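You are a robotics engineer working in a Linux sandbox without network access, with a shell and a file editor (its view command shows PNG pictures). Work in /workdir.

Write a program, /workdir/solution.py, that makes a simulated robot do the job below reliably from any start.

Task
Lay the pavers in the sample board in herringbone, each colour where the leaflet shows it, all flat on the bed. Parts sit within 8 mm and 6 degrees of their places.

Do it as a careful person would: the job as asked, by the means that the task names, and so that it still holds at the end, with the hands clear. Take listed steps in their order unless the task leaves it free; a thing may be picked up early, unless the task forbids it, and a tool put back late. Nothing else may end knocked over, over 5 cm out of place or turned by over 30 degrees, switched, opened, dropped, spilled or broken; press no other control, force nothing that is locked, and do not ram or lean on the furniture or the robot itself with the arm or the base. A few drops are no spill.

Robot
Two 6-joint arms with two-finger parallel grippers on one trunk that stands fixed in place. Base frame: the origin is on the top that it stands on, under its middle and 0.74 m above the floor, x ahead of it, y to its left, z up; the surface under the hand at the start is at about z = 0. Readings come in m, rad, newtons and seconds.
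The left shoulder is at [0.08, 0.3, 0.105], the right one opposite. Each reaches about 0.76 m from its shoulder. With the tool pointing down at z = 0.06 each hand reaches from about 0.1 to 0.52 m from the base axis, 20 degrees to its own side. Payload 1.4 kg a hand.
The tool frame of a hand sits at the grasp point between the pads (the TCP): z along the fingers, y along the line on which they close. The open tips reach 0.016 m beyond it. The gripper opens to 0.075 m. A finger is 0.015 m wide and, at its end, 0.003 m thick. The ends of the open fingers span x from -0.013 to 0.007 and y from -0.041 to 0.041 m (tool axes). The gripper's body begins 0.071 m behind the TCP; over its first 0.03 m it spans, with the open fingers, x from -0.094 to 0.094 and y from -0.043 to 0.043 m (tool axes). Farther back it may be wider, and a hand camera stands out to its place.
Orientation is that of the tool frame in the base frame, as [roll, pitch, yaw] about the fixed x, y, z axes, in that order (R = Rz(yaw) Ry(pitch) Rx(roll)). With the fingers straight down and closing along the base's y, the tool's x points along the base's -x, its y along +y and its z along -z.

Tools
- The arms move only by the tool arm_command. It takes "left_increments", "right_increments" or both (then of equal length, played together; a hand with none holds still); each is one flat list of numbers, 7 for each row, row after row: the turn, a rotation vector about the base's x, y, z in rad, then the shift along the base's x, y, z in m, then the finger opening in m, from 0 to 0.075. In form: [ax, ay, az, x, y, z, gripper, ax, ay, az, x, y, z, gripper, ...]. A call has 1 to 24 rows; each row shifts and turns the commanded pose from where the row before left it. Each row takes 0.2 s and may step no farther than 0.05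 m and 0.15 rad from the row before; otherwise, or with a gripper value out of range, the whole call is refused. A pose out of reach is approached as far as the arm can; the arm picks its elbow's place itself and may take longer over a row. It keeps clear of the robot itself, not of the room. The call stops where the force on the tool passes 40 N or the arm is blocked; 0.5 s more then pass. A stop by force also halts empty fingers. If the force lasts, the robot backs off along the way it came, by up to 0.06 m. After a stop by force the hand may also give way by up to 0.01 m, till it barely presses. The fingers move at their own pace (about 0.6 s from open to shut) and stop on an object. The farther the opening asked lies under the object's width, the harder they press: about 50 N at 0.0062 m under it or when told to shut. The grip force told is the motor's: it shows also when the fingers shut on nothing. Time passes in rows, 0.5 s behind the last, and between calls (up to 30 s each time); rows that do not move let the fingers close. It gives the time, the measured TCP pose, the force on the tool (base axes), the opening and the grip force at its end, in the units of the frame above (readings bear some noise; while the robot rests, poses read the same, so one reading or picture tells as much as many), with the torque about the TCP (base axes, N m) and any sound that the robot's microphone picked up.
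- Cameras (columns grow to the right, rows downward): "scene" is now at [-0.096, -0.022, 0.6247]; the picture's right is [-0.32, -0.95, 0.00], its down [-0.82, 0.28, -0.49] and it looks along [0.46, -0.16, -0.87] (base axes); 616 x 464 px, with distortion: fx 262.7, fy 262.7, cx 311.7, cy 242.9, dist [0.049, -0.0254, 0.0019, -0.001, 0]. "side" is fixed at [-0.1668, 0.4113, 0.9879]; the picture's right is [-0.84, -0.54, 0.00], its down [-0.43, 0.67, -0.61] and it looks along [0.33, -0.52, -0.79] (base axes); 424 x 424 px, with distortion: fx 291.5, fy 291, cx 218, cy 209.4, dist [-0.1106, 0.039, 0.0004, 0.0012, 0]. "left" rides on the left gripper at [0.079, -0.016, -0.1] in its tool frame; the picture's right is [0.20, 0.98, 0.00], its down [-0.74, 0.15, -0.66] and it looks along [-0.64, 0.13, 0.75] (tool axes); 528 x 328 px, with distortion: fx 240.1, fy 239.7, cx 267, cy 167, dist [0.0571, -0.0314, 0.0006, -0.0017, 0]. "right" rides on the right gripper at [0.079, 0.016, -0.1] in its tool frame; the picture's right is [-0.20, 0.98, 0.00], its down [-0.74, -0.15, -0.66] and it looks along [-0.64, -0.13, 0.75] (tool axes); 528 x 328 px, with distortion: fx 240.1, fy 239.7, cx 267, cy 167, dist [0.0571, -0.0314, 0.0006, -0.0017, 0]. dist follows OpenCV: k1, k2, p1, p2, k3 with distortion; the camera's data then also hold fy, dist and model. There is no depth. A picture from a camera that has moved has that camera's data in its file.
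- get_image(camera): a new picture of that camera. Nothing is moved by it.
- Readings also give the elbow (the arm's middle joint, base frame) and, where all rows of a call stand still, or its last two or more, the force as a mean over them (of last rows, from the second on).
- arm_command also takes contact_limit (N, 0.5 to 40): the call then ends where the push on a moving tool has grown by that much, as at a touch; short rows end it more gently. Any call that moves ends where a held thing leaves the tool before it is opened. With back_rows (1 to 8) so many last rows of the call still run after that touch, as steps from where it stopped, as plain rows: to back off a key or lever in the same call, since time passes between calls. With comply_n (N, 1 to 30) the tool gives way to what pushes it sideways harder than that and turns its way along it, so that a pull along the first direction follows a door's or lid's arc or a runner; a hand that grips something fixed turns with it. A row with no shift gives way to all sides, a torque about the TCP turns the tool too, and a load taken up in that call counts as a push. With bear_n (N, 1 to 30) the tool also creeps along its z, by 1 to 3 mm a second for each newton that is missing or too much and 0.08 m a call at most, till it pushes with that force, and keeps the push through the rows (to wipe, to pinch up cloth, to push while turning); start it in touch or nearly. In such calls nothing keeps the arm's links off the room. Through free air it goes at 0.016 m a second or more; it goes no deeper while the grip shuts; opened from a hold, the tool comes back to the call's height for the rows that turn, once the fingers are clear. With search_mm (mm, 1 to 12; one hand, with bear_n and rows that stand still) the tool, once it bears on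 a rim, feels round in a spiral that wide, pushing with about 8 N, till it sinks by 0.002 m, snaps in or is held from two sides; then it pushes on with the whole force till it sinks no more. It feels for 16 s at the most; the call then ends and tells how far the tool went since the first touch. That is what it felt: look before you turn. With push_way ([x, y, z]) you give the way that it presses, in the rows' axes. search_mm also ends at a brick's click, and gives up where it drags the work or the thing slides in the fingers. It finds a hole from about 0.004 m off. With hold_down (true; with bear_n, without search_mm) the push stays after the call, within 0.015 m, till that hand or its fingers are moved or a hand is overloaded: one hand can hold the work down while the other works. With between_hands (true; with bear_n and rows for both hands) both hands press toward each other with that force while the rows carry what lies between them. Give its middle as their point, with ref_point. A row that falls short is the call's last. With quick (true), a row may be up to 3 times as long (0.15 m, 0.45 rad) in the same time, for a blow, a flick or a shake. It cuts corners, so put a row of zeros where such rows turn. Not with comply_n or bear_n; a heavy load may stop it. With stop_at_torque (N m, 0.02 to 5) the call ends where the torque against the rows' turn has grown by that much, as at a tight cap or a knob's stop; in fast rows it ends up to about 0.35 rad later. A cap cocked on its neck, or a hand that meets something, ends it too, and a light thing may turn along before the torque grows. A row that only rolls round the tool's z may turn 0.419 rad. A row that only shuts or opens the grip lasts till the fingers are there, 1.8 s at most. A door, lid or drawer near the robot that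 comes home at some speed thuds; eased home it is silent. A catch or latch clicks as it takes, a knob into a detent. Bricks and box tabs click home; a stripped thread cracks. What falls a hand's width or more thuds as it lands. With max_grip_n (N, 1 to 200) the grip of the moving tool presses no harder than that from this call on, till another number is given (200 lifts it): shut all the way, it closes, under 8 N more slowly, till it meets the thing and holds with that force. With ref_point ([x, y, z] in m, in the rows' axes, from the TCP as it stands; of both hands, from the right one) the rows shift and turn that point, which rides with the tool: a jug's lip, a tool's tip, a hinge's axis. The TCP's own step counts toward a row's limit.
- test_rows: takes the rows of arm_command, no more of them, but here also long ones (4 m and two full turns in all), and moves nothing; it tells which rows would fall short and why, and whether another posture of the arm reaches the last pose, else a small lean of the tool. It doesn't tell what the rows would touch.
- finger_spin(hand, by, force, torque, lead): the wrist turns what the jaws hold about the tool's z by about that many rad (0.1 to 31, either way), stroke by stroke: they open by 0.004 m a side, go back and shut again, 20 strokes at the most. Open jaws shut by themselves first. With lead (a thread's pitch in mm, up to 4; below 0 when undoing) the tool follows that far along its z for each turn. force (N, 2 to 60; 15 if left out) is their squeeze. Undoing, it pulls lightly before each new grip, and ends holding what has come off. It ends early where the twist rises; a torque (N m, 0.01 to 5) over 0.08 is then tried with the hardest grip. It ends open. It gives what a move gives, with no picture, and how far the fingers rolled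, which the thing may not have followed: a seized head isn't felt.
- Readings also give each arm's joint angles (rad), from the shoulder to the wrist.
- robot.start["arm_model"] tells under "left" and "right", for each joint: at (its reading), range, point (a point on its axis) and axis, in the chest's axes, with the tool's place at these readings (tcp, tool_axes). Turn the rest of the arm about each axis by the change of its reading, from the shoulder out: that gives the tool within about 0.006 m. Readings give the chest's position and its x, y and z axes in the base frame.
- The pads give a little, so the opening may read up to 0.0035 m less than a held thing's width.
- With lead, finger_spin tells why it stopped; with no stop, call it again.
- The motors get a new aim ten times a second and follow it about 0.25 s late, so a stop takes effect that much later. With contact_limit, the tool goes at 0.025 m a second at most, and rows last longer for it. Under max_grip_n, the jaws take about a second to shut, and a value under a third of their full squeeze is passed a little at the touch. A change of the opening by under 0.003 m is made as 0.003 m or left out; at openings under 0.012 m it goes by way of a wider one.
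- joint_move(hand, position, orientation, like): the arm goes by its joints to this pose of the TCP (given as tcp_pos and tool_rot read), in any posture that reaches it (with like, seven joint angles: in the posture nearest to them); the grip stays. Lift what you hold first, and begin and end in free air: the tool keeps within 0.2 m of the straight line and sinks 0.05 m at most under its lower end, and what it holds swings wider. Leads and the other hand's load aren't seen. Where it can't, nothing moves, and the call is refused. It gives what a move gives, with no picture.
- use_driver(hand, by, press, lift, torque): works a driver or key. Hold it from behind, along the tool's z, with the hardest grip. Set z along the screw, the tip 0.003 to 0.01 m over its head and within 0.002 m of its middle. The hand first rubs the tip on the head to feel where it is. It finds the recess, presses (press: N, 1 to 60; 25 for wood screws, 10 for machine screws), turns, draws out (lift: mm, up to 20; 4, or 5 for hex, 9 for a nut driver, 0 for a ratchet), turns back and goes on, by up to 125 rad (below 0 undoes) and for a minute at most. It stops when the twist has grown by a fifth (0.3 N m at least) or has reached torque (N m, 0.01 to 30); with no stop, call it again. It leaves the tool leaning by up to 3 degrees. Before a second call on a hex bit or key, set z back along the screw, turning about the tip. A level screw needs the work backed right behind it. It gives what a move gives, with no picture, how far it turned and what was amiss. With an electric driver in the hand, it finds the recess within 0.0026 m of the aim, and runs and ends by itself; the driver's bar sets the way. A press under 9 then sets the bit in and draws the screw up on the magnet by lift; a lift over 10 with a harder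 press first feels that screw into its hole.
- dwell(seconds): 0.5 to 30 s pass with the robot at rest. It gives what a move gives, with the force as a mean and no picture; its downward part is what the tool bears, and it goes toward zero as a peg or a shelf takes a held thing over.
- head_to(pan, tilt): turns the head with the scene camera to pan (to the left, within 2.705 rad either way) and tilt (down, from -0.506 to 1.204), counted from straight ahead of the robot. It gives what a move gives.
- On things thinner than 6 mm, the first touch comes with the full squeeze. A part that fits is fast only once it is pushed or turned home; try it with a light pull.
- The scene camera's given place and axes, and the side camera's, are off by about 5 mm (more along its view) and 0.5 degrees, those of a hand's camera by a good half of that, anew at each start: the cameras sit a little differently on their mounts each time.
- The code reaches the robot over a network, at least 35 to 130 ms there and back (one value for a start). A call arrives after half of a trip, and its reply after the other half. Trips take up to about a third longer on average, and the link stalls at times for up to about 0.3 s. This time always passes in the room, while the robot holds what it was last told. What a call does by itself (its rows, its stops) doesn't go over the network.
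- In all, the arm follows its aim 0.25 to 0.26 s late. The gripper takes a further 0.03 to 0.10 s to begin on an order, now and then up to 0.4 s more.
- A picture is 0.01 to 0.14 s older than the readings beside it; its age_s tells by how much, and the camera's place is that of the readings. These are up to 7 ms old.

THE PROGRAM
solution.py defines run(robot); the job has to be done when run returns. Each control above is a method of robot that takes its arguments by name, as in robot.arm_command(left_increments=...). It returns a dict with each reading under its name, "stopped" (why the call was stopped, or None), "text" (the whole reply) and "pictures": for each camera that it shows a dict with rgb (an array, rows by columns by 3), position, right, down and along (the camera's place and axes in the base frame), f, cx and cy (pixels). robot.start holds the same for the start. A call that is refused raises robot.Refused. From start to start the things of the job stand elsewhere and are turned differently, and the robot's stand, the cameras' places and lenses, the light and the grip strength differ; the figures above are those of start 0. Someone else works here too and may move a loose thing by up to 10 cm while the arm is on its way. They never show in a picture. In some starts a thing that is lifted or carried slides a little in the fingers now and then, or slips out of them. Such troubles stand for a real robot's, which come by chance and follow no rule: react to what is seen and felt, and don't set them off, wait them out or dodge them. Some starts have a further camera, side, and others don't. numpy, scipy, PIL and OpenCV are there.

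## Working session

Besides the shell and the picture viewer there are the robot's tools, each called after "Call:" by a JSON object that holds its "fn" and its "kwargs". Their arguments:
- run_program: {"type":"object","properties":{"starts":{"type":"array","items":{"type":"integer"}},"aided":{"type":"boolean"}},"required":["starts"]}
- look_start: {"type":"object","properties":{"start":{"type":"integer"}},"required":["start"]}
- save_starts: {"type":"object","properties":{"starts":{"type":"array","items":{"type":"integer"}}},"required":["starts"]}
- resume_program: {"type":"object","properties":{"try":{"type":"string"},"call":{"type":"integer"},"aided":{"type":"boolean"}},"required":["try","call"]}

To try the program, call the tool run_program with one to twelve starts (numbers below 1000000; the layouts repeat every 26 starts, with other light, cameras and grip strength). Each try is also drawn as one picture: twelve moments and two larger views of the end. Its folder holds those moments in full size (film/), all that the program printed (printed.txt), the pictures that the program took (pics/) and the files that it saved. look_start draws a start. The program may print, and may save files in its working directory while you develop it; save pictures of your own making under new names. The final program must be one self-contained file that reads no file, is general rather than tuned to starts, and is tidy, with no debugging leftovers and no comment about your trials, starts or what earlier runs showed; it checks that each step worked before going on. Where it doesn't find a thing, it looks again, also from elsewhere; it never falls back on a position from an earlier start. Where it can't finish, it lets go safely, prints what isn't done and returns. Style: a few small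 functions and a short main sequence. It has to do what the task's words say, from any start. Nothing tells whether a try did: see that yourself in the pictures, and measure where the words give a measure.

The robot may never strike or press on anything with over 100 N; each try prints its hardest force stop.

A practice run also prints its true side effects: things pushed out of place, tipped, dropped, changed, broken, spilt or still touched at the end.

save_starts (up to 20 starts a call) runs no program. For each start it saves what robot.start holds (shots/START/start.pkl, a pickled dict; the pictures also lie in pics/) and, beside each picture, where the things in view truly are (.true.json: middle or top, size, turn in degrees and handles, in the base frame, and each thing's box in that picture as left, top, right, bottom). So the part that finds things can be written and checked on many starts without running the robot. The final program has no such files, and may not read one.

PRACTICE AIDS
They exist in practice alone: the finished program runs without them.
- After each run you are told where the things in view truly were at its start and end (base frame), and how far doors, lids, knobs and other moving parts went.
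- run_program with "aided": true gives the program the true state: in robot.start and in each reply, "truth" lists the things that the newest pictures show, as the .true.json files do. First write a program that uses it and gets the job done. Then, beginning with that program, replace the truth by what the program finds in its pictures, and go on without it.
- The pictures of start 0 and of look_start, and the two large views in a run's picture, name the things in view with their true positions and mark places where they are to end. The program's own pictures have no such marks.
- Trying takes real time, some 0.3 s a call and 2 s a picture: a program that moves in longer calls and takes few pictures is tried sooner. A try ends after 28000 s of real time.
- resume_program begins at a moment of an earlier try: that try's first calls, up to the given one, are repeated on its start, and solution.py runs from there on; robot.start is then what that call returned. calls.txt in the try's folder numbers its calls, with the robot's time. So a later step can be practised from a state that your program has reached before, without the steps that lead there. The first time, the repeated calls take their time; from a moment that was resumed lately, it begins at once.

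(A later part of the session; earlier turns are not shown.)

```bash
cd /workdir && ls && wc -l src/*.py && cat dev/mk.sh && cat src/a_base.py src/c_arm.py
```

```text
__pycache__
dev
pics
runs
shots
solution.py
src
start0
   86 src/a_base.py
  292 src/b_vision.py
  292 src/c_arm.py
  150 src/d_world.py
  193 src/e_plan.py
  334 src/f_steps.py
  100 src/z_debug.py
 1447 total
#!/bin/bash
cd /workdir; cat src/[a-y]_*.py > solution.py; [ "$1" = clean ] || cat src/z_debug.py >> solution.py; python -m py_compile solution.py && wc -l solution.py
"""Lay the pavers in the sample board in herringbone, in the order of the leaflet.

The head camera finds the board and the pavers. Each paver is gripped by its top edge and steered
by the hand camera, which fits box models to the edges in its pictures. Units: m and rad.
"""
from contextlib import suppress
from itertools import product

import cv2
import numpy as np
from numpy.linalg import inv, norm
from scipy import ndimage
from scipy.linalg import block_diag
from scipy.spatial import ConvexHull
from scipy.spatial.transform import Rotation

# ---------------------------------------------------------------- the job

WIDTH, THICK, CHAMFER, PITCH = 0.05, 0.025, 0.003, 0.052
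LENGTH = {"red": 0.102, "dark": 0.102, "buff": 0.05}
INNER, RIM, RIM_TOP, BED = np.array([0.156, 0.104]), 0.013, 0.026, 0.012
LAID_TOP = BED + THICK

# The leaflet's steps, seen with the board's label on top: colour, column and row of the middle.
# Dark pavers stand upright in that view. The last two numbers move a paver by so many mm to the
# right and up, closer to those before it, which leaves room for the ones that go in between.
PATTERN = [
    ("buff", 0, 0, -0.5, 0.3), ("dark", 0, 1.5, -0.5, 1.3), ("dark", 1, 0.5, -1.7, 0.3),
    ("buff", 2, 0, -2.9, 0.3), ("red", 3.5, 0, -3.5, 0.3), ("red", 2.5, 1, -2.9, 1.3),
    ("dark", 5, 0.5, 0.5, 0.3), ("red", 1.5, 2, -1.7, 2.0), ("red", 0.5, 3, -0.5, 0.7),
    ("dark", 4, 1.5, 1.0, 1.3), ("dark", 3, 2.5, 0.7, 0.7), ("buff", 2, 3, 0.0, 0.7),
    ("buff", 5, 2, 0.3, 1.3), ("red", 4.5, 3, 0.0, 0.7),
]


class GiveUp(Exception):
    """The job cannot go on."""


class Slipped(Exception):
    """The held paver has left the fingers."""


# ---------------------------------------------------------------- poses (4 x 4 matrices)

def twist(step):
    """The pose of a shift and a rotation vector, six numbers."""
    place = np.eye(4)
    place[:3, 3] = step[:3]
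    place[:3, :3] = cv2.Rodrigues(np.array(step[3:], float))[0]
    return place


def untwist(place):
    return np.r_[place[:3, 3], Rotation.from_matrix(place[:3, :3]).as_rotvec()]


def pose(x=0.0, y=0.0, z=0.0, roll=0.0, pitch=0.0, yaw=0.0):
    cr, cp, cy, sr, sp, sy = *np.cos([roll, pitch, yaw]), *np.sin([roll, pitch, yaw])
    return np.array([[cy * cp, cy * sp * sr - sy * cr, cy * sp * cr + sy * sr, x],
                     [sy * cp, sy * sp * sr + cy * cr, sy * sp * cr - cy * sr, y],
                     [-sp, cp * sr, cp * cr, z], [0, 0, 0, 1]])


def apply(place, points):
    return np.asarray(points) @ place[:3, :3].T + place[:3, 3]


def yaw_of(place):
    return np.arctan2(place[1, 0], place[0, 0])


def flat(place, height):
    """The pose of a paver that lies level at this height, over the same spot."""
    return pose(*place[:2, 3], height + THICK / 2, yaw=yaw_of(place))


def planar(shift, turn):
    """The doubt (the root of a covariance) about the pose of a thing that lies flat."""
    return np.diag([shift, shift, 0, 0, 0, turn])


def spatial(shift, turn):
    return np.diag(np.repeat([shift, turn], 3))


# ---------------------------------------------------------------- the arms

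UPPER_ARM, FOREARM, FOREARM_BEND, NECK, SHOULDER = 0.264, 0.2522, 0.2402, 0.074, (0.02, 0.105)
DOWN = pose(pitch=np.pi)
WRIST_TO_TOOL = DOWN @ pose(0.044, 0, 0.1663)
LOWEST = np.array([-2.4, -1.0, 0.36, -1.52, -1.5, -2.04])
HIGHEST = np.array([2.4, 2.0, 2.95, 1.52, 1.5, 2.04])
FRICTION = np.array([6, 14, 12, 10, 10, 10]) * 1e-3  # about how far each joint trails its command
TOLERANCE = np.array([18, 18, 6, 0.6, 0.6, 1.5]) * 1e-3  # of the turn and shift in a short move
# The errors of the readings: offsets of the joints, a shift of the foot, and a rest in the tool
# frame that wanders as the arm moves.
BIAS_DOUBT = np.repeat([0.035, 0.012, 0.003, 0.012], [6, 3, 3, 3])
# Postures; the first joint is counted outward.
PARKED, DRAWN_IN = np.array([0, -0.75, 1.6, 0.3, 0, 0]), np.array([0, 0.24, 1.54, 1.36, 0, 0])
STRETCHED = np.array([0, 0.3, 0.65, 0.8, 0, 0])
INWARD = 0.85  # turned farther than this, an arm may come close to the neck
OPEN, HOVER = 0.075, 0.05

# A finger in the tool frame, y counted from its pad: its tip, the corners of that tip, the tip's
# outline as the hand camera sees it, and the finger's hull. BAR is the gripper's body.
TIP = np.array([-2, 0, 15.5]) * 1e-3
TIP_CORNERS = np.array([(7, 0, 16.5), (-3, 0, 17), (-13, 0, 14)]) * 1e-3
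TIP_OUTLINE = np.array([(8.3, 5.3, -14), (8.2, 1.8, 12.2), (8.2, -0.6, 12.2), (-3.5, -0.8, 14.5),
                        (-14, -0.8, 0)]) * 1e-3
FINGER = np.array([(9, 3, 14), (9, -2, 14), (-4, -2, 16), (-45, -2, -50), (9, 26, -52), (9, 26, -90),
                   (9, 0, -90)]) * 1e-3
BAR = np.array([(x, y, z) for x, z in ((5, -58), (30, -100)) for y in (-60, 60)]) * 1e-3


def tool_at(joints):
    """The tool's pose in the frame of the arm's foot."""
    yaw, shoulder, elbow, wrist, side, roll = joints
    fore, tilt = shoulder + elbow - FOREARM_BEND, shoulder + elbow + wrist - np.pi
    links, angles = np.array([UPPER_ARM, FOREARM, -NECK]), np.array([shoulder, fore, tilt])
    out, up = SHOULDER[0] + links @ np.sin(angles), SHOULDER[1] + links @ np.cos(angles)
    return pose(yaw=yaw) @ pose(out, 0, up, side, tilt) @ pose(yaw=roll) @ WRIST_TO_TOOL


def arm_points(joints):
    """Shoulder, elbow and wrist in the frame of the arm's foot, also for arrays of postures."""
    yaw, shoulder, elbow = joints[..., :1], joints[..., 1:2], joints[..., 2:3]
    links, angles = [0, UPPER_ARM, FOREARM], shoulder + (elbow - FOREARM_BEND) * [0, 0, 1]
    out, up = SHOULDER[0] + (links * np.sin(angles)).cumsum(-1), SHOULDER[1] + (links * np.cos(angles)).cumsum(-1)
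    return np.stack([out * np.cos(yaw), out * np.sin(yaw), up], -1)


def joints_at(tool):
    """The inverse of tool_at, also for arrays of poses. Out of reach, the arm points toward the pose."""
    x, y, z = np.moveaxis((tool @ inv(WRIST_TO_TOOL))[..., :3, :], (-2, -1), (0, 1))
    yaw = np.arctan2(y[3], x[3])
    x, y = x * np.cos(yaw) + y * np.sin(yaw), y * np.cos(yaw) - x * np.sin(yaw)
    tilt = np.arctan2(x[2], z[2])
    out, up = x[3] + NECK * np.sin(tilt) - SHOULDER[0], z[3] + NECK * np.cos(tilt) - SHOULDER[1]
    cosine = (out ** 2 + up ** 2 - UPPER_ARM ** 2 - FOREARM ** 2) / (2 * UPPER_ARM * FOREARM)
    bend = np.arccos(np.clip(cosine, -1, 0.987))
    shoulder = np.arctan2(out, up) - np.arctan2(FOREARM * np.sin(bend), UPPER_ARM + FOREARM * np.cos(bend))
    elbow = bend + FOREARM_BEND
    return np.stack([yaw, shoulder, elbow, tilt + np.pi - shoulder - elbow,
                     -np.arcsin(np.clip(y[2], -1, 1)), np.arctan2(y[0], y[1])], -1)


def row_between(a, b):
    """The turn and shift of an arm_command row that leads from one tool pose to another."""
    return np.r_[untwist(b @ inv(a))[3:], b[:3, 3] - a[:3, 3]]


def both_fingers(points, opening):
    return [(points + [0, opening / 2, 0]) * [1, side, 1] for side in (-1, 1)]


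def fingertip_shift(view, opening):
    """How far the fingertips lie from where the view, placed at the origin, has them; or None."""
    grey, shifts = view.rgb.mean(2), np.mgrid[-12:12.1:0.5, -12:12.1:0.5].reshape(2, -1).T
    effects, found = [], []
    for side, outline in zip((-1, 1), both_fingers(TIP_OUTLINE, opening)):
        corners, pixels, outward = view.project(outline), [], []
        for a, b in zip(corners, corners[1:]):
            count = max(int(norm(b - a) / 1.5), 2)
            pixels += list(a + np.outer(np.arange(count) + 0.5, b - a) / count)
            outward += [(b - a)[::-1] * [-side, side] / norm(b - a)] * count
        pixels = pixels + shifts[:, None]
        contrast = np.tanh((sample(grey, pixels + outward) - sample(grey, pixels - outward)) / 25).mean(1)
        if contrast.max() < 0.35:
            return None
        found += list(np.average(shifts, 0, np.maximum(contrast - 0.9 * contrast.max(), 0)))
        effects += list((view.project(outline[1] + np.eye(3) * 1e-3) - corners[1]).T * 1e3)
    shift = np.linalg.lstsq(effects, found, rcond=None)[0]
    return shift if norm(effects @ shift - found) < 2 else None


class Arm:
    """An arm with its hand camera. It learns from its pictures where its tool truly is."""

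    def __init__(self, robot, side):
        self.robot, self.side, self.outward = robot, side, 1 if side == "left" else -1
        self.foot = pose(*np.add(robot.start["arm_model"][side]["point"][0], robot.start["chest position"])[:2])
        self.read(robot.start)
        self.command, self.grip = self.joints, OPEN
        self.sag, self.roughness, self.heading = np.zeros(6), np.ones(6), np.zeros(6)
        self.bias, self.covariance = np.zeros(len(BIAS_DOUBT)), np.diag(BIAS_DOUBT ** 2)
        self.mount = inv(self.place()) @ View(robot.start["pictures"][side]).place
        self.tip_shifts, self.partner, self.adrift = [], None, False
        self.held, self.hold = None, None  # the paver in the fingers and its pose in the tool frame

    def read(self, reply):
        self.reading = {name: list(reply[f"{self.side}_{key}"]) for name, key in
                        (("position", "tcp_pos"), ("orientation", "tool_rot"), ("like", "joint angles"))}
        tool = pose(*self.reading["position"], *self.reading["orientation"])
        self.joints, self.opening = joints_at(inv(self.foot) @ tool), reply[self.side + "_opening"]

    def restart(self, adrift):
        """The robot now counts its rows from where the arm is: exactly so, or else only about."""
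        self.command, self.sag, self.adrift = self.joints, np.zeros(6), adrift

    def place(self, change=0):
        """The tool's true pose, as far as it is known."""
        bias = self.bias + change
        return pose(*bias[6:9]) @ self.foot @ tool_at(self.joints + bias[:6]) @ twist(bias[9:])

    def joints_for(self, place):
        return joints_at(inv(pose(*self.bias[6:9]) @ self.foot) @ place @ inv(twist(self.bias[9:]))) - self.bias[:6]

    def rows(self, commands):
        tools = [tool_at(joints) for joints in [self.command, *commands]]
        return np.array([row_between(a, b) for a, b in zip(tools, tools[1:])])

    def send(self, control, rows):
        return control(**{self.side + "_increments": np.c_[rows, [self.grip] * len(rows)].ravel().tolist()})

    def play(self, commands):
        """Send joint commands as rows, long ones in parts. False if the arm was stopped or fell short."""
        before, rows = self.joints, self.rows(commands)
        parts = np.int32(np.maximum(norm(rows[:, :3], axis=1) / 0.148, norm(rows[:, 3:], axis=1) / 0.048)) + 1
        rows = np.repeat(rows / parts[:, None], parts, 0)
        for first in range(0, len(rows), 24):
            reply = self.send(self.robot.arm_command, rows[first:first + 24])
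            done = not reply["stopped"] and not any("out of reach" in key for key in reply)
            if not done:
                break
        self.read(reply)
        self.forget(0.08 + 1.5 * norm(self.joints - before))
        if reply["stopped"]:  # that resets the commands of both arms
            self.partner.read(reply)
            self.partner.restart(True)
        if done:
            self.command = commands[-1]
            self.note_lag(self.joints - before)
        else:
            self.restart(True)
        if self.held and not self.holding():
            raise Slipped
        return done

    def friction(self):
        """The shoulder's friction grows with its load."""
        return self.roughness * FRICTION * [1, 1 + 1.2 * np.sin(max(self.joints[1], 0)), 1, 1, 1, 1]

    def note_lag(self, step):
        """Learn each joint's sag and friction from how far it trails its command after this step."""
        lag, moved = self.command - self.joints - self.sag, abs(step) > 0.005
        way = np.where(moved, np.sign(step), np.sign(lag) * (abs(lag) > self.friction()))
        turned = (way * self.heading < 0) & (norm(step) < 0.4)
        self.roughness = np.clip(self.roughness * (1 + 0.3 * turned * (way * lag / self.friction() - 1)), 0.6, 1.8)
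        self.sag = np.clip(self.sag + abs(way) * lag - way * self.friction(), -0.08, 0.08)
        self.heading = np.where(moved, way, self.heading)

    def move(self, goal, pace=0.035):
        """Go to these joint angles at so many m a row, leading each joint by its sag and friction."""
        way = np.sign(goal - self.joints) * (abs(goal - self.joints) > 1e-4)
        lead = np.where(way == 0, self.command - self.joints, self.sag + way * self.friction())
        tools = [tool_at(joints) for joints in np.linspace(self.joints, goal, 9)]
        rows = np.array([row_between(a, b) for a, b in zip(tools, tools[1:])])
        count = 8 * max(norm(rows[:, :3], axis=1).max() / 4, norm(rows[:, 3:], axis=1).max()) / pace
        commands = np.linspace(self.joints, goal, int(count) + 2) + lead
        return self.play(np.clip([*commands, commands[-1]], LOWEST, HIGHEST))

    def best_step(self, goal):
        """A step to these joint angles that leaves out joints which would add more scatter than they mend."""
        point = self.hold @ pose(z=-THICK / 2) if self.held else pose(*TIP)
        effect = np.array([row_between(self.place() @ point, self.place(step) @ point) / TOLERANCE
                           for step in np.eye(6, len(self.bias)) * 1e-4]).T / 1e-4
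        wanted, options = effect @ (goal - self.joints), []
        for used in product((0, 1), repeat=6):
            step = np.linalg.lstsq(effect * used, wanted, rcond=1e-6)[0] * used
            scatter = np.where(step * self.heading < 0, 0.35 * self.friction(), 0.001) * used
            options.append((norm(effect @ step - wanted) ** 2 + norm(effect * scatter) ** 2, step))
        return min(options, key=lambda option: option[0])[1]

    def go(self, place, pace=0.01):
        """A short move. Where the shoulder or the elbow turns back, a small step first takes up their slack."""
        goal = self.joints_for(place)
        if (goal < LOWEST + 0.02).any() or (goal > HIGHEST - 0.02).any():
            return False
        step = self.best_step(goal)
        if (step * self.heading < 0)[1:3].any() and abs(step[1:3]).max() > 0.04:
            if not self.move(self.joints + step * 0.025 / abs(step[1:3]).max(), pace):
                return False
            step = self.best_step(goal)
        return self.move(self.joints + step, pace)

    def route(self, goal):
        """Postures on the way to the goal. The arm swings round drawn in, and keeps its shape near the neck."""
        ways = []
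        for joints in (self.joints, goal):
            yaw = self.outward * max(self.outward * joints[0], -INWARD)
            raised = [np.r_[yaw, joints[1] - 0.12, joints[2:]]] if abs(yaw - joints[0]) > 0.1 else []
            ways.append([*raised, np.r_[yaw, DRAWN_IN[1:5], joints[5]]])
        return [*ways[0], *ways[1][::-1], goal]

    def travel(self, place):
        """A long move, from above one place to above another."""
        for joints in self.route(self.joints_for(pose(z=HOVER) @ place)):
            if not (self.move(joints) or self.move(joints)):
                return False
            if self.adrift and (joints[1:5] == DRAWN_IN[1:5]).all():
                with suppress(self.robot.Refused):
                    self.robot.joint_move(hand=self.side, **self.reading)
                    self.restart(False)
        return True

    def can_reach(self, place):
        """Ask the robot whether its own body leaves room to travel there, and some more to steer."""
        stops = [self.joints, *self.route(self.joints_for(pose(z=HOVER) @ place))]
        path = [joints for a, b in zip(stops, stops[1:]) for joints in np.linspace(a, b, 5)[1:]]
        around = [self.joints_for(pose(x, y, -0.003) @ place) for x, y in 0.005 * CORNERS[::2, :2]]
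        rows = self.rows(np.clip([*path, *around], LOWEST, HIGHEST))
        return not any("fall short" in key for key in self.send(self.robot.test_rows, rows))

    def park(self, posture):
        """Bring the arm to a posture, by way of drawing it in if it is low."""
        goal = posture * [self.outward, 1, 1, 1, 1, 1]
        if self.place()[2, 3] < 0.2:
            for joints in self.route(goal)[:-2]:
                self.move(joints)
        if abs(self.joints - goal).max() > 0.15:
            self.move(goal)

    def set_grip(self, opening):
        self.grip = opening
        self.play([self.command])
        self.forget(0.3)

    def tip(self):
        """The point between the fingertips, at the height of their lowest corner."""
        corners = apply(self.place(), both_fingers(TIP_CORNERS, self.opening))
        return np.r_[apply(self.place(), TIP)[:2], corners[..., 2].min()]

    def lift(self):
        """Straight up, till the fingertips hover; a second time, since the sag changes with the load."""
        goal = pose(z=max(HOVER + THICK - self.tip()[2], 0.01)) @ self.place()
        for _ in range(2):
            self.move(np.clip(self.joints_for(goal), LOWEST, HIGHEST), 0.01)

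    def holding(self):
        return abs(self.opening - WIDTH) < 0.006

    def picture(self):
        """A view from the hand camera with the fingers masked."""
        view = View(self.robot.get_image(camera=self.side)["pictures"][self.side])
        view.place, view.mount = np.eye(4), self.mount
        if self.opening > 0.07 and len(self.tip_shifts) < 9:
            shift = fingertip_shift(view, self.opening)
            self.tip_shifts += [] if shift is None else [shift]
        if self.tip_shifts:
            view.mount = pose(*-np.median(self.tip_shifts, 0)) @ self.mount
        for part in [*both_fingers(FINGER, self.opening), BAR]:
            view.paint(view.usable, part, 0)
        view.place = self.place()
        return view

    def doubt(self):
        """The doubt about the tool's pose, and the covariance of the bias with that pose."""
        back = inv(self.place())
        effect = np.array([untwist(back @ self.place(step)) for step in np.eye(len(self.bias)) * 1e-4]).T / 1e-4
        return np.linalg.cholesky(effect @ self.covariance @ effect.T), self.covariance @ effect.T

    def learn(self, seen, doubt):
        """A Kalman filter's step: the tool was seen at this pose, and this doubt is left."""
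        before, link = self.doubt()
        gain = link @ inv(before @ before.T)
        self.covariance -= gain @ (before @ before.T - doubt @ doubt.T) @ gain.T
        self.bias += gain @ untwist(inv(self.place()) @ seen)
        self.bias[9:] += untwist(inv(self.place()) @ seen)

    def forget(self, share):
        """Let the bias wander by this share of its doubt; its lasting parts do so far less."""
        share = min(share, 1) * np.repeat([0.1, 1], [9, 6])
        keep = np.sqrt(1 - share ** 2)
        self.bias *= keep
        self.covariance = self.covariance * np.outer(keep, keep) + np.diag((share * BIAS_DOUBT) ** 2)
```

```bash
cd /workdir && cat src/d_world.py src/e_plan.py
```

```text
# ---------------------------------------------------------------- what stands where

HEAD_PANS, HEAD_TILT = (0.8, 0, -0.8), 1.05
SURE_FIT = 0.68


class World:
    """The robot, and all that it knows of the table."""

    def __init__(self, robot):
        self.robot = robot
        self.arms = [Arm(robot, side) for side in ("left", "right")]
        self.arms[0].partner, self.arms[1].partner = self.arms[::-1]
        self.board, self.laid, self.loose = None, [], []
        self.clear = np.zeros(GRID.shape[:2], bool)  # where nothing tall stands
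        self.blocked = None  # how deep each cell lies in what is not clear
        self.setbacks = []  # tool poses at which something went wrong

    def scene(self):
        return [self.board, *self.laid, *self.loose]

    def others(self, paver):
        return [thing for thing in self.scene() if thing is not paver]

    def of_kind(self, kind):
        """The loose pavers of a kind; those that lie on something have to go first."""
        pavers = [paver for paver in self.loose if paver.kind == kind]
        return [paver for paver in pavers if paver.place[2, 3] > THICK / 2 + 0.002] or pavers


def head_views(world):
    """Pictures of the whole table, with the arms in two postures so that they hide nothing."""
    for posture in (STRETCHED, PARKED):
        for arm in world.arms:
            arm.park(posture)
        for pan in HEAD_PANS[::1 if posture is PARKED else -1]:
            world.robot.head_to(pan=pan, tilt=HEAD_TILT)
            world.robot.dwell(seconds=0.5)
            yield View(world.robot.get_image(camera="scene")["pictures"]["scene"])


def hand_views(world):
    """Pictures from close above the table, as each hand sweeps round and back."""
    for arm in world.arms:
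        arm.partner.park(PARKED)
        yaws = [yaw for yaw in np.arange(-0.8, 1.7, 0.4)
                if blocked_depth(world, apply(arm.foot @ pose(yaw=arm.outward * yaw), [0.3, 0, 0])) < 0.05]
        arm.grip = OPEN
        for yaw, roll in [*product(yaws, [1.4]), *product(yaws[::-1], [-1.4])]:
            arm.park(DRAWN_IN + [yaw, 0, 0, 0, 0, roll])
            yield arm.picture()


def place_board(world, views):
    """Take the board from the view that shows it best, unless it is still where it was."""
    board, fit = max((find_board(view, masks) for view, masks in views), key=lambda pair: pair[1])
    if fit > SURE_FIT and (not world.board or norm(board.corners() - world.board.corners(), axis=1).max() > 0.025):
        for paver in world.laid:
            paver.place = board.place @ inv(world.board.place) @ paver.place
        world.board = board


def add_loose(world, pavers):
    """Take in those of the pavers that are not known yet."""
    for paver in pavers:
        if gap(world.scene(), paver.place[:3, 3]) > 0.005 or paver.place[2, 3] > THICK / 2 + 0.002:
            world.loose.append(paver)
    world.clear |= gap(world.scene(), GRID) < 0.012
    world.blocked = np.float32(ndimage.distance_transform_edt(~world.clear) * CELL)


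def survey(world):
    """Find the board, the loose pavers and the free part of the table afresh; hidden pavers stay as they were."""
    for _ in range(3):
        views = [(view, colour_masks(view)) for view in head_views(world)]
        place_board(world, views)
        if world.board:
            break
    else:
        raise GiveUp("the board is not to be seen")
    known, fits, hidden = [world.board, *world.laid], {}, world.loose
    for view, masks in views:
        found = {p: fit for p, fit in find_pavers(view, masks, known, planar(0.005, 0.1)).items() if fit > SURE_FIT}
        if found:
            align(view, [*known, *found], {view: spatial(0.005, 0.01), **dict.fromkeys(found, planar(0.05, 0.1))}, (4, 4, 4))
        hidden = [p for p in hidden if sample(masks["table"], view.project(p.place[None, :3, 3])) < 0.5]
        for paver in found:
            view.paint(masks["table"], apply(paver.place, CORNERS * (paver.half + 0.006)), 1)
        world.clear |= from_above(view, masks["table"], 0) > 0.5
        fits.update(found)
    world.loose = []
    add_loose(world, [*sorted(fits, key=fits.get, reverse=True), *hidden])


def search(world, kind):
    """Look for a paver of this kind from the hands."""
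    for view in hand_views(world):
        fits = find_pavers(view, colour_masks(view), world.scene(), planar(0.005, 0.1) + spatial(0.004, 0.03))
        for paver in fits:
            paver.place = flat(paver.place, 0)
        add_loose(world, [paver for paver in fits if fits[paver] > SURE_FIT])
        if world.of_kind(kind):
            return


def blocked_depth(world, points):
    cells = ((points[..., :2] - GRID[0, 0, :2]) / CELL).round().astype(int).clip(0, np.subtract(GRID.shape[:2], 1))
    return world.blocked[cells[..., 0], cells[..., 1]]


def settle(paver, supports, x, y, yaw):
    """The pose in which the paver comes to rest on the table and the supports at this spot."""
    sole = np.mgrid[-1:1:21j, -1:1:15j, :1].reshape(3, -1).T * (paver.half - 0.002)
    sole[:, 2] = ground(supports, apply(pose(x, y, yaw=yaw), sole))
    a, b, c, d = max((face for face in ConvexHull([*sole, (0, 0, -1)]).equations if face[2] > 0),
                     key=lambda face: face[3] / face[2])
    return pose(x, y, -d / c, -np.arcsin(b), np.arctan2(a, c), yaw) @ pose(z=THICK / 2)


def find_fallen(world, view, lost, supports, lowest):
    """Search around a paver's last place, with its middle above lowest, for the resting pose that
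    best explains the colours in the view. Gives how well the edges fit there, and the pose."""
    scene, paver = world.scene(), new_paver(lost.kind, lost.place)
    pixels = view.project(GRID[norm(GRID - lost.place[:3, 3] * [1, 1, 0], axis=2) < 0.16] + [0, 0, THICK])
    pixels = pixels[sample(view.usable, pixels) > 0]
    if len(pixels) < 300:
        return 0, lost.place
    depth, expected = view.render(scene, pixels)
    seen = sample(tones(cv2.GaussianBlur(view.rgb, (0, 0), 1)), pixels)
    seen -= np.median(seen - expected, 0)
    unexplained = np.minimum(norm(seen - expected, axis=1), 0.5)

    def gain(spot):
        paver.place = settle(paver, supports, *spot)
        if paver.place[2, 3] < lowest or blocked_depth(world, paver.corners()).max() > 0.02:
            return -np.inf
        near, tone = view.render([paver], pixels)
        return (unexplained - np.minimum(norm(seen - tone, axis=1), 0.5)) @ (near < depth)

    random, spot = np.random.default_rng(0), [*lost.place[:2, 3], yaw_of(lost.place)]
    best = [(gain(spot), spot)]
    for spread in (0.035, 0.012, 0.006, 0.003, 0.0015):
        spots = [best[k % len(best)][1] + random.normal(size=3) * spread * [1, 1, 18] for k in range(300)]
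        best = sorted(best + [(gain(spot), spot) for spot in spots], key=lambda pair: -pair[0])[:15]
    paver.place = settle(paver, supports, *best[0][1])
    tilt = 0.3 * np.arccos(min(paver.place[2, 2], 1))
    fits = align(view, scene + [paver], {paver: planar(0.002, 0.04) + spatial(tilt / 100, tilt)}, (4, 4))
    return fits[paver], paver.place


# ---------------------------------------------------------------- planning

GRIP_DEPTH = 0.012
LEANS = np.array([0, 0.15, 0.3, 0.45, 0.6, -0.15, -0.3])  # of the fingers, toward the hand camera
GRASPS = np.array([pose(z=THICK / 2 - GRIP_DEPTH - apply(tool, TIP_CORNERS)[:, 2].min()) @ tool
                   for tool in [DOWN @ pose(pitch=lean) @ pose(*-TIP) for lean in LEANS]])
HAND = np.array([(x, y, -0.085) for x in (-0.095, -0.045, 0.03, 0.1) for y in (-0.045, 0.045)])
# The room that the robot keeps around itself. Balls in the tool frame: middle and radius; rods in
# the base frame (the neck, its foot and the arms' feet): both ends and radius.
HAND_BALLS = np.array([(x, side * y, z, radius) for side in (-1, 1) for x, y, z, radius in [
    (0, 39, 4, 5), (-81, 53, -65, 12), (-16, 32, -54, 30), (-45, 0, -92, 48), (84, 0, -116, 12), (-41, 0, -164, 33)]]) * 1e-3
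BODY_RODS = np.array([(40, 0, 0, -156, 0, 500, 27), (0, 0, 0, 0, 0, 28, 58),
                      (60, 228, 32, 60, 372, 32, 49), (60, -228, 32, 60, -372, 32, 49)]) * 1e-3
WRIST_RADIUS, UPPER_ARM_RADIUS = 0.062, 0.055
HARD_GRASP = 2.0  # above this cost, a paver is first slid elsewhere
HOOK_TILTS, HOOK_SKEWS = (-0.5, -0.3, 0, 0.2, 0.35, 0.5, 0.6, 0.7, 0.8, 0.9, 0.95), np.arange(-4, 5) * 0.3
HOOK_GAP, STROKES = 0.01, (0.03, 0.05, 0.07, 0.09, 0.11, 0.14)
SHANK = np.array([(x, 3 + up / 7, 15 - up) for up in range(0, 40, 2) for x in (8, min(-13, -4 - 0.7 * up))]) * 1e-3
FINGER_ROOM = np.array([(x, y, THICK / 2 - GRIP_DEPTH) for x in (-0.015, 0.01) for y in (-0.042, -0.03, 0.03, 0.042)])


def turns(kind, place):
    """The poses in which a paver of this kind fills the same place."""
    return np.array([place @ pose(yaw=yaw) for yaw in np.arange(0, 6, np.pi / 2 if kind == "buff" else np.pi)])


def carried(places, points):
    """Points that ride with each of these poses."""
    return points @ np.swapaxes(places[..., :3, :3], -1, -2) + places[..., None, :3, 3]


def rod_distance(points, a, b):
    along = np.clip(((points - a) * (b - a)).sum(-1) / ((b - a) ** 2).sum(-1), 0, 1)
    return norm(points - a - along[..., None] * (b - a), axis=-1)


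def body_room(arm, tools, joints):
    """The room between the hand and the rest of the robot."""
    shoulder, elbow, wrist = np.split(apply(arm.foot, arm_points(joints)), 3, -2)
    balls, radii = np.concatenate([carried(tools, HAND_BALLS[:, :3]), wrist], -2), [*HAND_BALLS[:, 3], WRIST_RADIUS]
    rods = [(shoulder, elbow, UPPER_ARM_RADIUS), *((rod[:3], rod[3:6], rod[6]) for rod in BODY_RODS)]
    return np.min([(rod_distance(balls, a, b) - radius - radii).min(-1) for a, b, radius in rods], 0)


def strain(world, arm, tools):
    """A cost for tool poses, near joint limits, the robot, tall things and setbacks; infinite out of reach."""
    both = np.array([tools, pose(z=THICK) @ tools])
    joints, hand = arm.joints_for(both), carried(tools, HAND)
    margin, room = np.minimum(joints - LOWEST, HIGHEST - joints).min((0, -1)), body_room(arm, both, joints).min(0)
    cost = (3 * np.maximum(0.25 - margin, 0) + 25 * np.maximum(0.9 - joints[..., 2].min(0), 0) ** 2
            + 15 * blocked_depth(world, hand).max(-1) + 1500 * np.maximum(0.04 - room, 0) ** 2)
    for setback in world.setbacks:
        cost += 2 * np.maximum(1 - norm(hand - apply(setback, HAND), axis=-1).max(-1) / 0.04, 0)
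    return np.where((margin > 0.08) & (room > -0.005) & (hand[..., 2].min(-1) > 0.033), cost, np.inf)


def grasp_costs(world, kind, place, others=None):
    """For each arm, lean and turn: the cost of holding a paver at this place among others."""
    places = turns(kind, place)
    costs = np.array([strain(world, arm, places @ GRASPS[:, None]) for arm in world.arms]) + abs(LEANS)[:, None] / 2
    if others:
        costs += [300 * max(0.004 - gap(others, apply(turn, FINGER_ROOM), 3).min(), 0) for turn in places]
    return costs


def best_carry(source, target):
    """From the grasp costs at two places: cost, arm, lean, turn at the source, turn at the target."""
    total = source.min(2) + target.min(2)
    arm, lean = np.unravel_index(total.argmin(), total.shape)
    return total[arm, lean], arm, lean, source[arm, lean].argmin(), target[arm, lean].argmin()


def free_spots(world, paver, others):
    """Places on the table with room for this paver and the fingers."""
    room = np.array([(x, y, 0) for x in np.linspace(-1, 1, 7) for y in np.linspace(-1, 1, 5)]) * [
        paver.half[0] + 0.015, 0.055, 0]
    spots = np.array([pose(x, y, THICK / 2, yaw=yaw) for x in np.arange(0.1, 0.56, 0.03)
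                      for y in np.arange(-0.6, 0.61, 0.03) for yaw in np.arange(0, 3, np.pi / 4)])
    points = carried(spots, room)
    return spots[(gap(others, points).min(1) > 0.005) & (blocked_depth(world, points).max(1) < 0.005)]


def plan_carry(world, kind, slot):
    """The cheapest way to bring a paver of this kind to the slot, or else to where the other hand takes it.
    Gives the arm, the paver, the grasp and the goal; or None if no paver is easy to grip."""
    at_slot = grasp_costs(world, kind, slot)
    sources = {paver: grasp_costs(world, kind, paver.place, world.others(paver)) for paver in world.of_kind(kind)}
    easiest = min(sources, key=lambda paver: sources[paver].min())
    options = [(*best_carry(at_source, at_slot), paver, slot) for paver, at_source in sources.items()]
    if sources[easiest].min() > HARD_GRASP:
        return None
    if min(option[0] for option in options) > at_slot.min() + 1:
        for spot in free_spots(world, easiest, world.others(easiest)):
            at_spot = grasp_costs(world, kind, spot)
            cost, *first = best_carry(sources[easiest], at_spot)
            options.append((cost + best_carry(at_spot, at_slot)[0] + 0.8, *first, easiest, spot))
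    cost, arm, lean, turn, goal_turn, paver, goal = min(options, key=lambda option: option[0])
    if cost == np.inf:
        raise GiveUp(f"no hand can bring a {kind} paver to its place")
    paver.place = turns(kind, paver.place)[turn]
    return world.arms[arm], paver, GRASPS[lean], turns(kind, goal)[goal_turn]


def hooks():
    """Tool poses that put the fingers just behind the origin, on the table, for a push along x; with their
    openings and costs. The fingertips face that way squarely, or else the hand stays level."""
    for tilt, skew, roll, square in product(HOOK_TILTS, HOOK_SKEWS, np.arange(4) * np.pi / 2, (True, False)):
        tool, height = pose(pitch=tilt, yaw=skew) @ DOWN @ pose(yaw=roll + square * skew), max(0.006, 0.012 * tilt)
        opening = 0.03 * (square and abs(skew) < 0.5) * round(np.cos(roll) ** 2)
        points = apply(tool, np.vstack(both_fingers(SHANK, opening)))
        x, y, z = points[points[:, 2] - points[:, 2].min() + height < THICK - CHAMFER].T
        behind = pose(-x.max() - HOOK_GAP, -y[x > x.max() - 0.004].mean(), height - z.min())
        yield behind @ tool, opening, 2 * tilt ** 4 + abs(skew) + 0.2 * (not square)


def remoteness(world, place):
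    """How far a place lies outside the zone where the hands work easily."""
    from_foot = min(norm(place[:2, 3] - arm.foot[:2, 3]) for arm in world.arms)
    return max(from_foot - 0.47, 0.2 - from_foot, 0.2 - norm(place[:2, 3]), 0)


def push_cost(world, paver, face, length):
    """The cost of what is in the paver's way, and of gripping it where it ends or pushing it on from there."""
    way = np.array([paver.place @ face @ pose(x=x) @ inv(face) for x in np.arange(length, 0, -0.01)])
    outline = np.mgrid[-1:1:5j, -1:1:3j, :1].reshape(3, -1).T * paver.half
    swept, others = carried(way, outline), world.others(paver)
    if gap([world.board], swept).min() < 0.005:
        return np.inf
    at_end, remote = grasp_costs(world, paver.kind, way[0], others).min(), remoteness(world, way[0])
    if at_end > HARD_GRASP - 0.5:
        at_end = 4 if remote < remoteness(world, paver.place) - 0.02 else 15
    return (at_end + 30 * remote + 4 * length + 100 * blocked_depth(world, swept).max()
            + 3 * (gap(others, swept).min() < 0))


def plan_push(world, kind):
    """The cheapest way to slide a paver of this kind to where it is easier to grip.
    Gives the arm, the paver, the hook and the stroke in the paver's frame, and the opening."""
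    options, (at_origin, openings, slants) = [], zip(*hooks())
    for paver, yaw in product(world.of_kind(kind), np.arange(4) * np.pi / 2):
        face = pose(yaw=yaw)
        tools = pose(-abs(face[:3, 0]) @ paver.half, 0, -THICK / 2) @ at_origin
        for length in STROKES:
            cost = push_cost(world, paver, face, length)
            way = np.array([paver.place @ face @ pose(x=x) @ tools for x in np.linspace(0, length + HOOK_GAP, 5)])
            room = np.minimum(gap(world.others(paver), carried(way[0], SHANK), 3).min(1) - 0.003,
                              gap(world.others(paver), carried(way, HAND), 3).min((0, 2)) - 0.012)
            for arm in world.arms:
                costs = cost + 300 * np.maximum(0.004 - room, 0) + strain(world, arm, way[::4]).sum(0) + slants
                best = costs.argmin()
                options.append((costs[best], arm, paver, face @ tools[best],
                                face[:3, 0] * (length + HOOK_GAP), openings[best]))
    cost, *plan = min(options, key=lambda option: option[0])
    if cost == np.inf:
        raise GiveUp(f"no {kind} paver is within reach")
    return plan


def slot_of(step):
    """A step's place in the board's frame."""
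    kind, column, row, right, up = step
    return pose((column - 2.5) * PITCH + right / 1000, (1.5 - row) * PITCH + up / 1000, BED + THICK / 2,
                yaw=np.pi / 2 * (kind == "dark"))


def within(world, paver, slot, walls, joint):
    """The slot shifted to keep a joint from these walls, or midway where there is no room for it."""
    middle, half = slot[:2, 3], abs(slot[:2, :3]) @ paver.half
    low, high = np.full(2, -np.inf), np.full(2, np.inf)
    for wall in walls:
        corners = apply(inv(world.board.place), wall)[:, :2]
        before, after = middle - half - corners.max(0), corners.min(0) - middle - half
        apart = np.maximum(before, after)
        axis = apart.argmax()
        if before[axis] > after[axis]:
            low[axis] = max(low[axis], -before[axis])
        else:
            high[axis] = min(high[axis], after[axis])
    joint = np.minimum(joint, (high - low) / 2)
    return pose(*np.clip(0, low + joint, high - joint)) @ slot


def way_in(world, paver, slot):
    """Where the paver passes the tops of the laid ones, where it passes the rim, and where it is let go."""
    pavers = [laid.corners() for laid in world.laid]
    rim = [apply(world.board.place, middle + CORNERS * size) for middle, size, _, _ in world.board.boxes[:4]]
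    aims = [slot]
    for walls, joint in ((pavers + rim, 0.0008), (rim, 0.0008), (rim, 0.003), (pavers + rim, 0.0002),
                         (rim, 0.0012), (pavers, 0.003)):
        aims.append(within(world, paver, aims[-1], walls, joint))
    return [world.board.place @ aims[k] for k in (6, 5, 2)]
```

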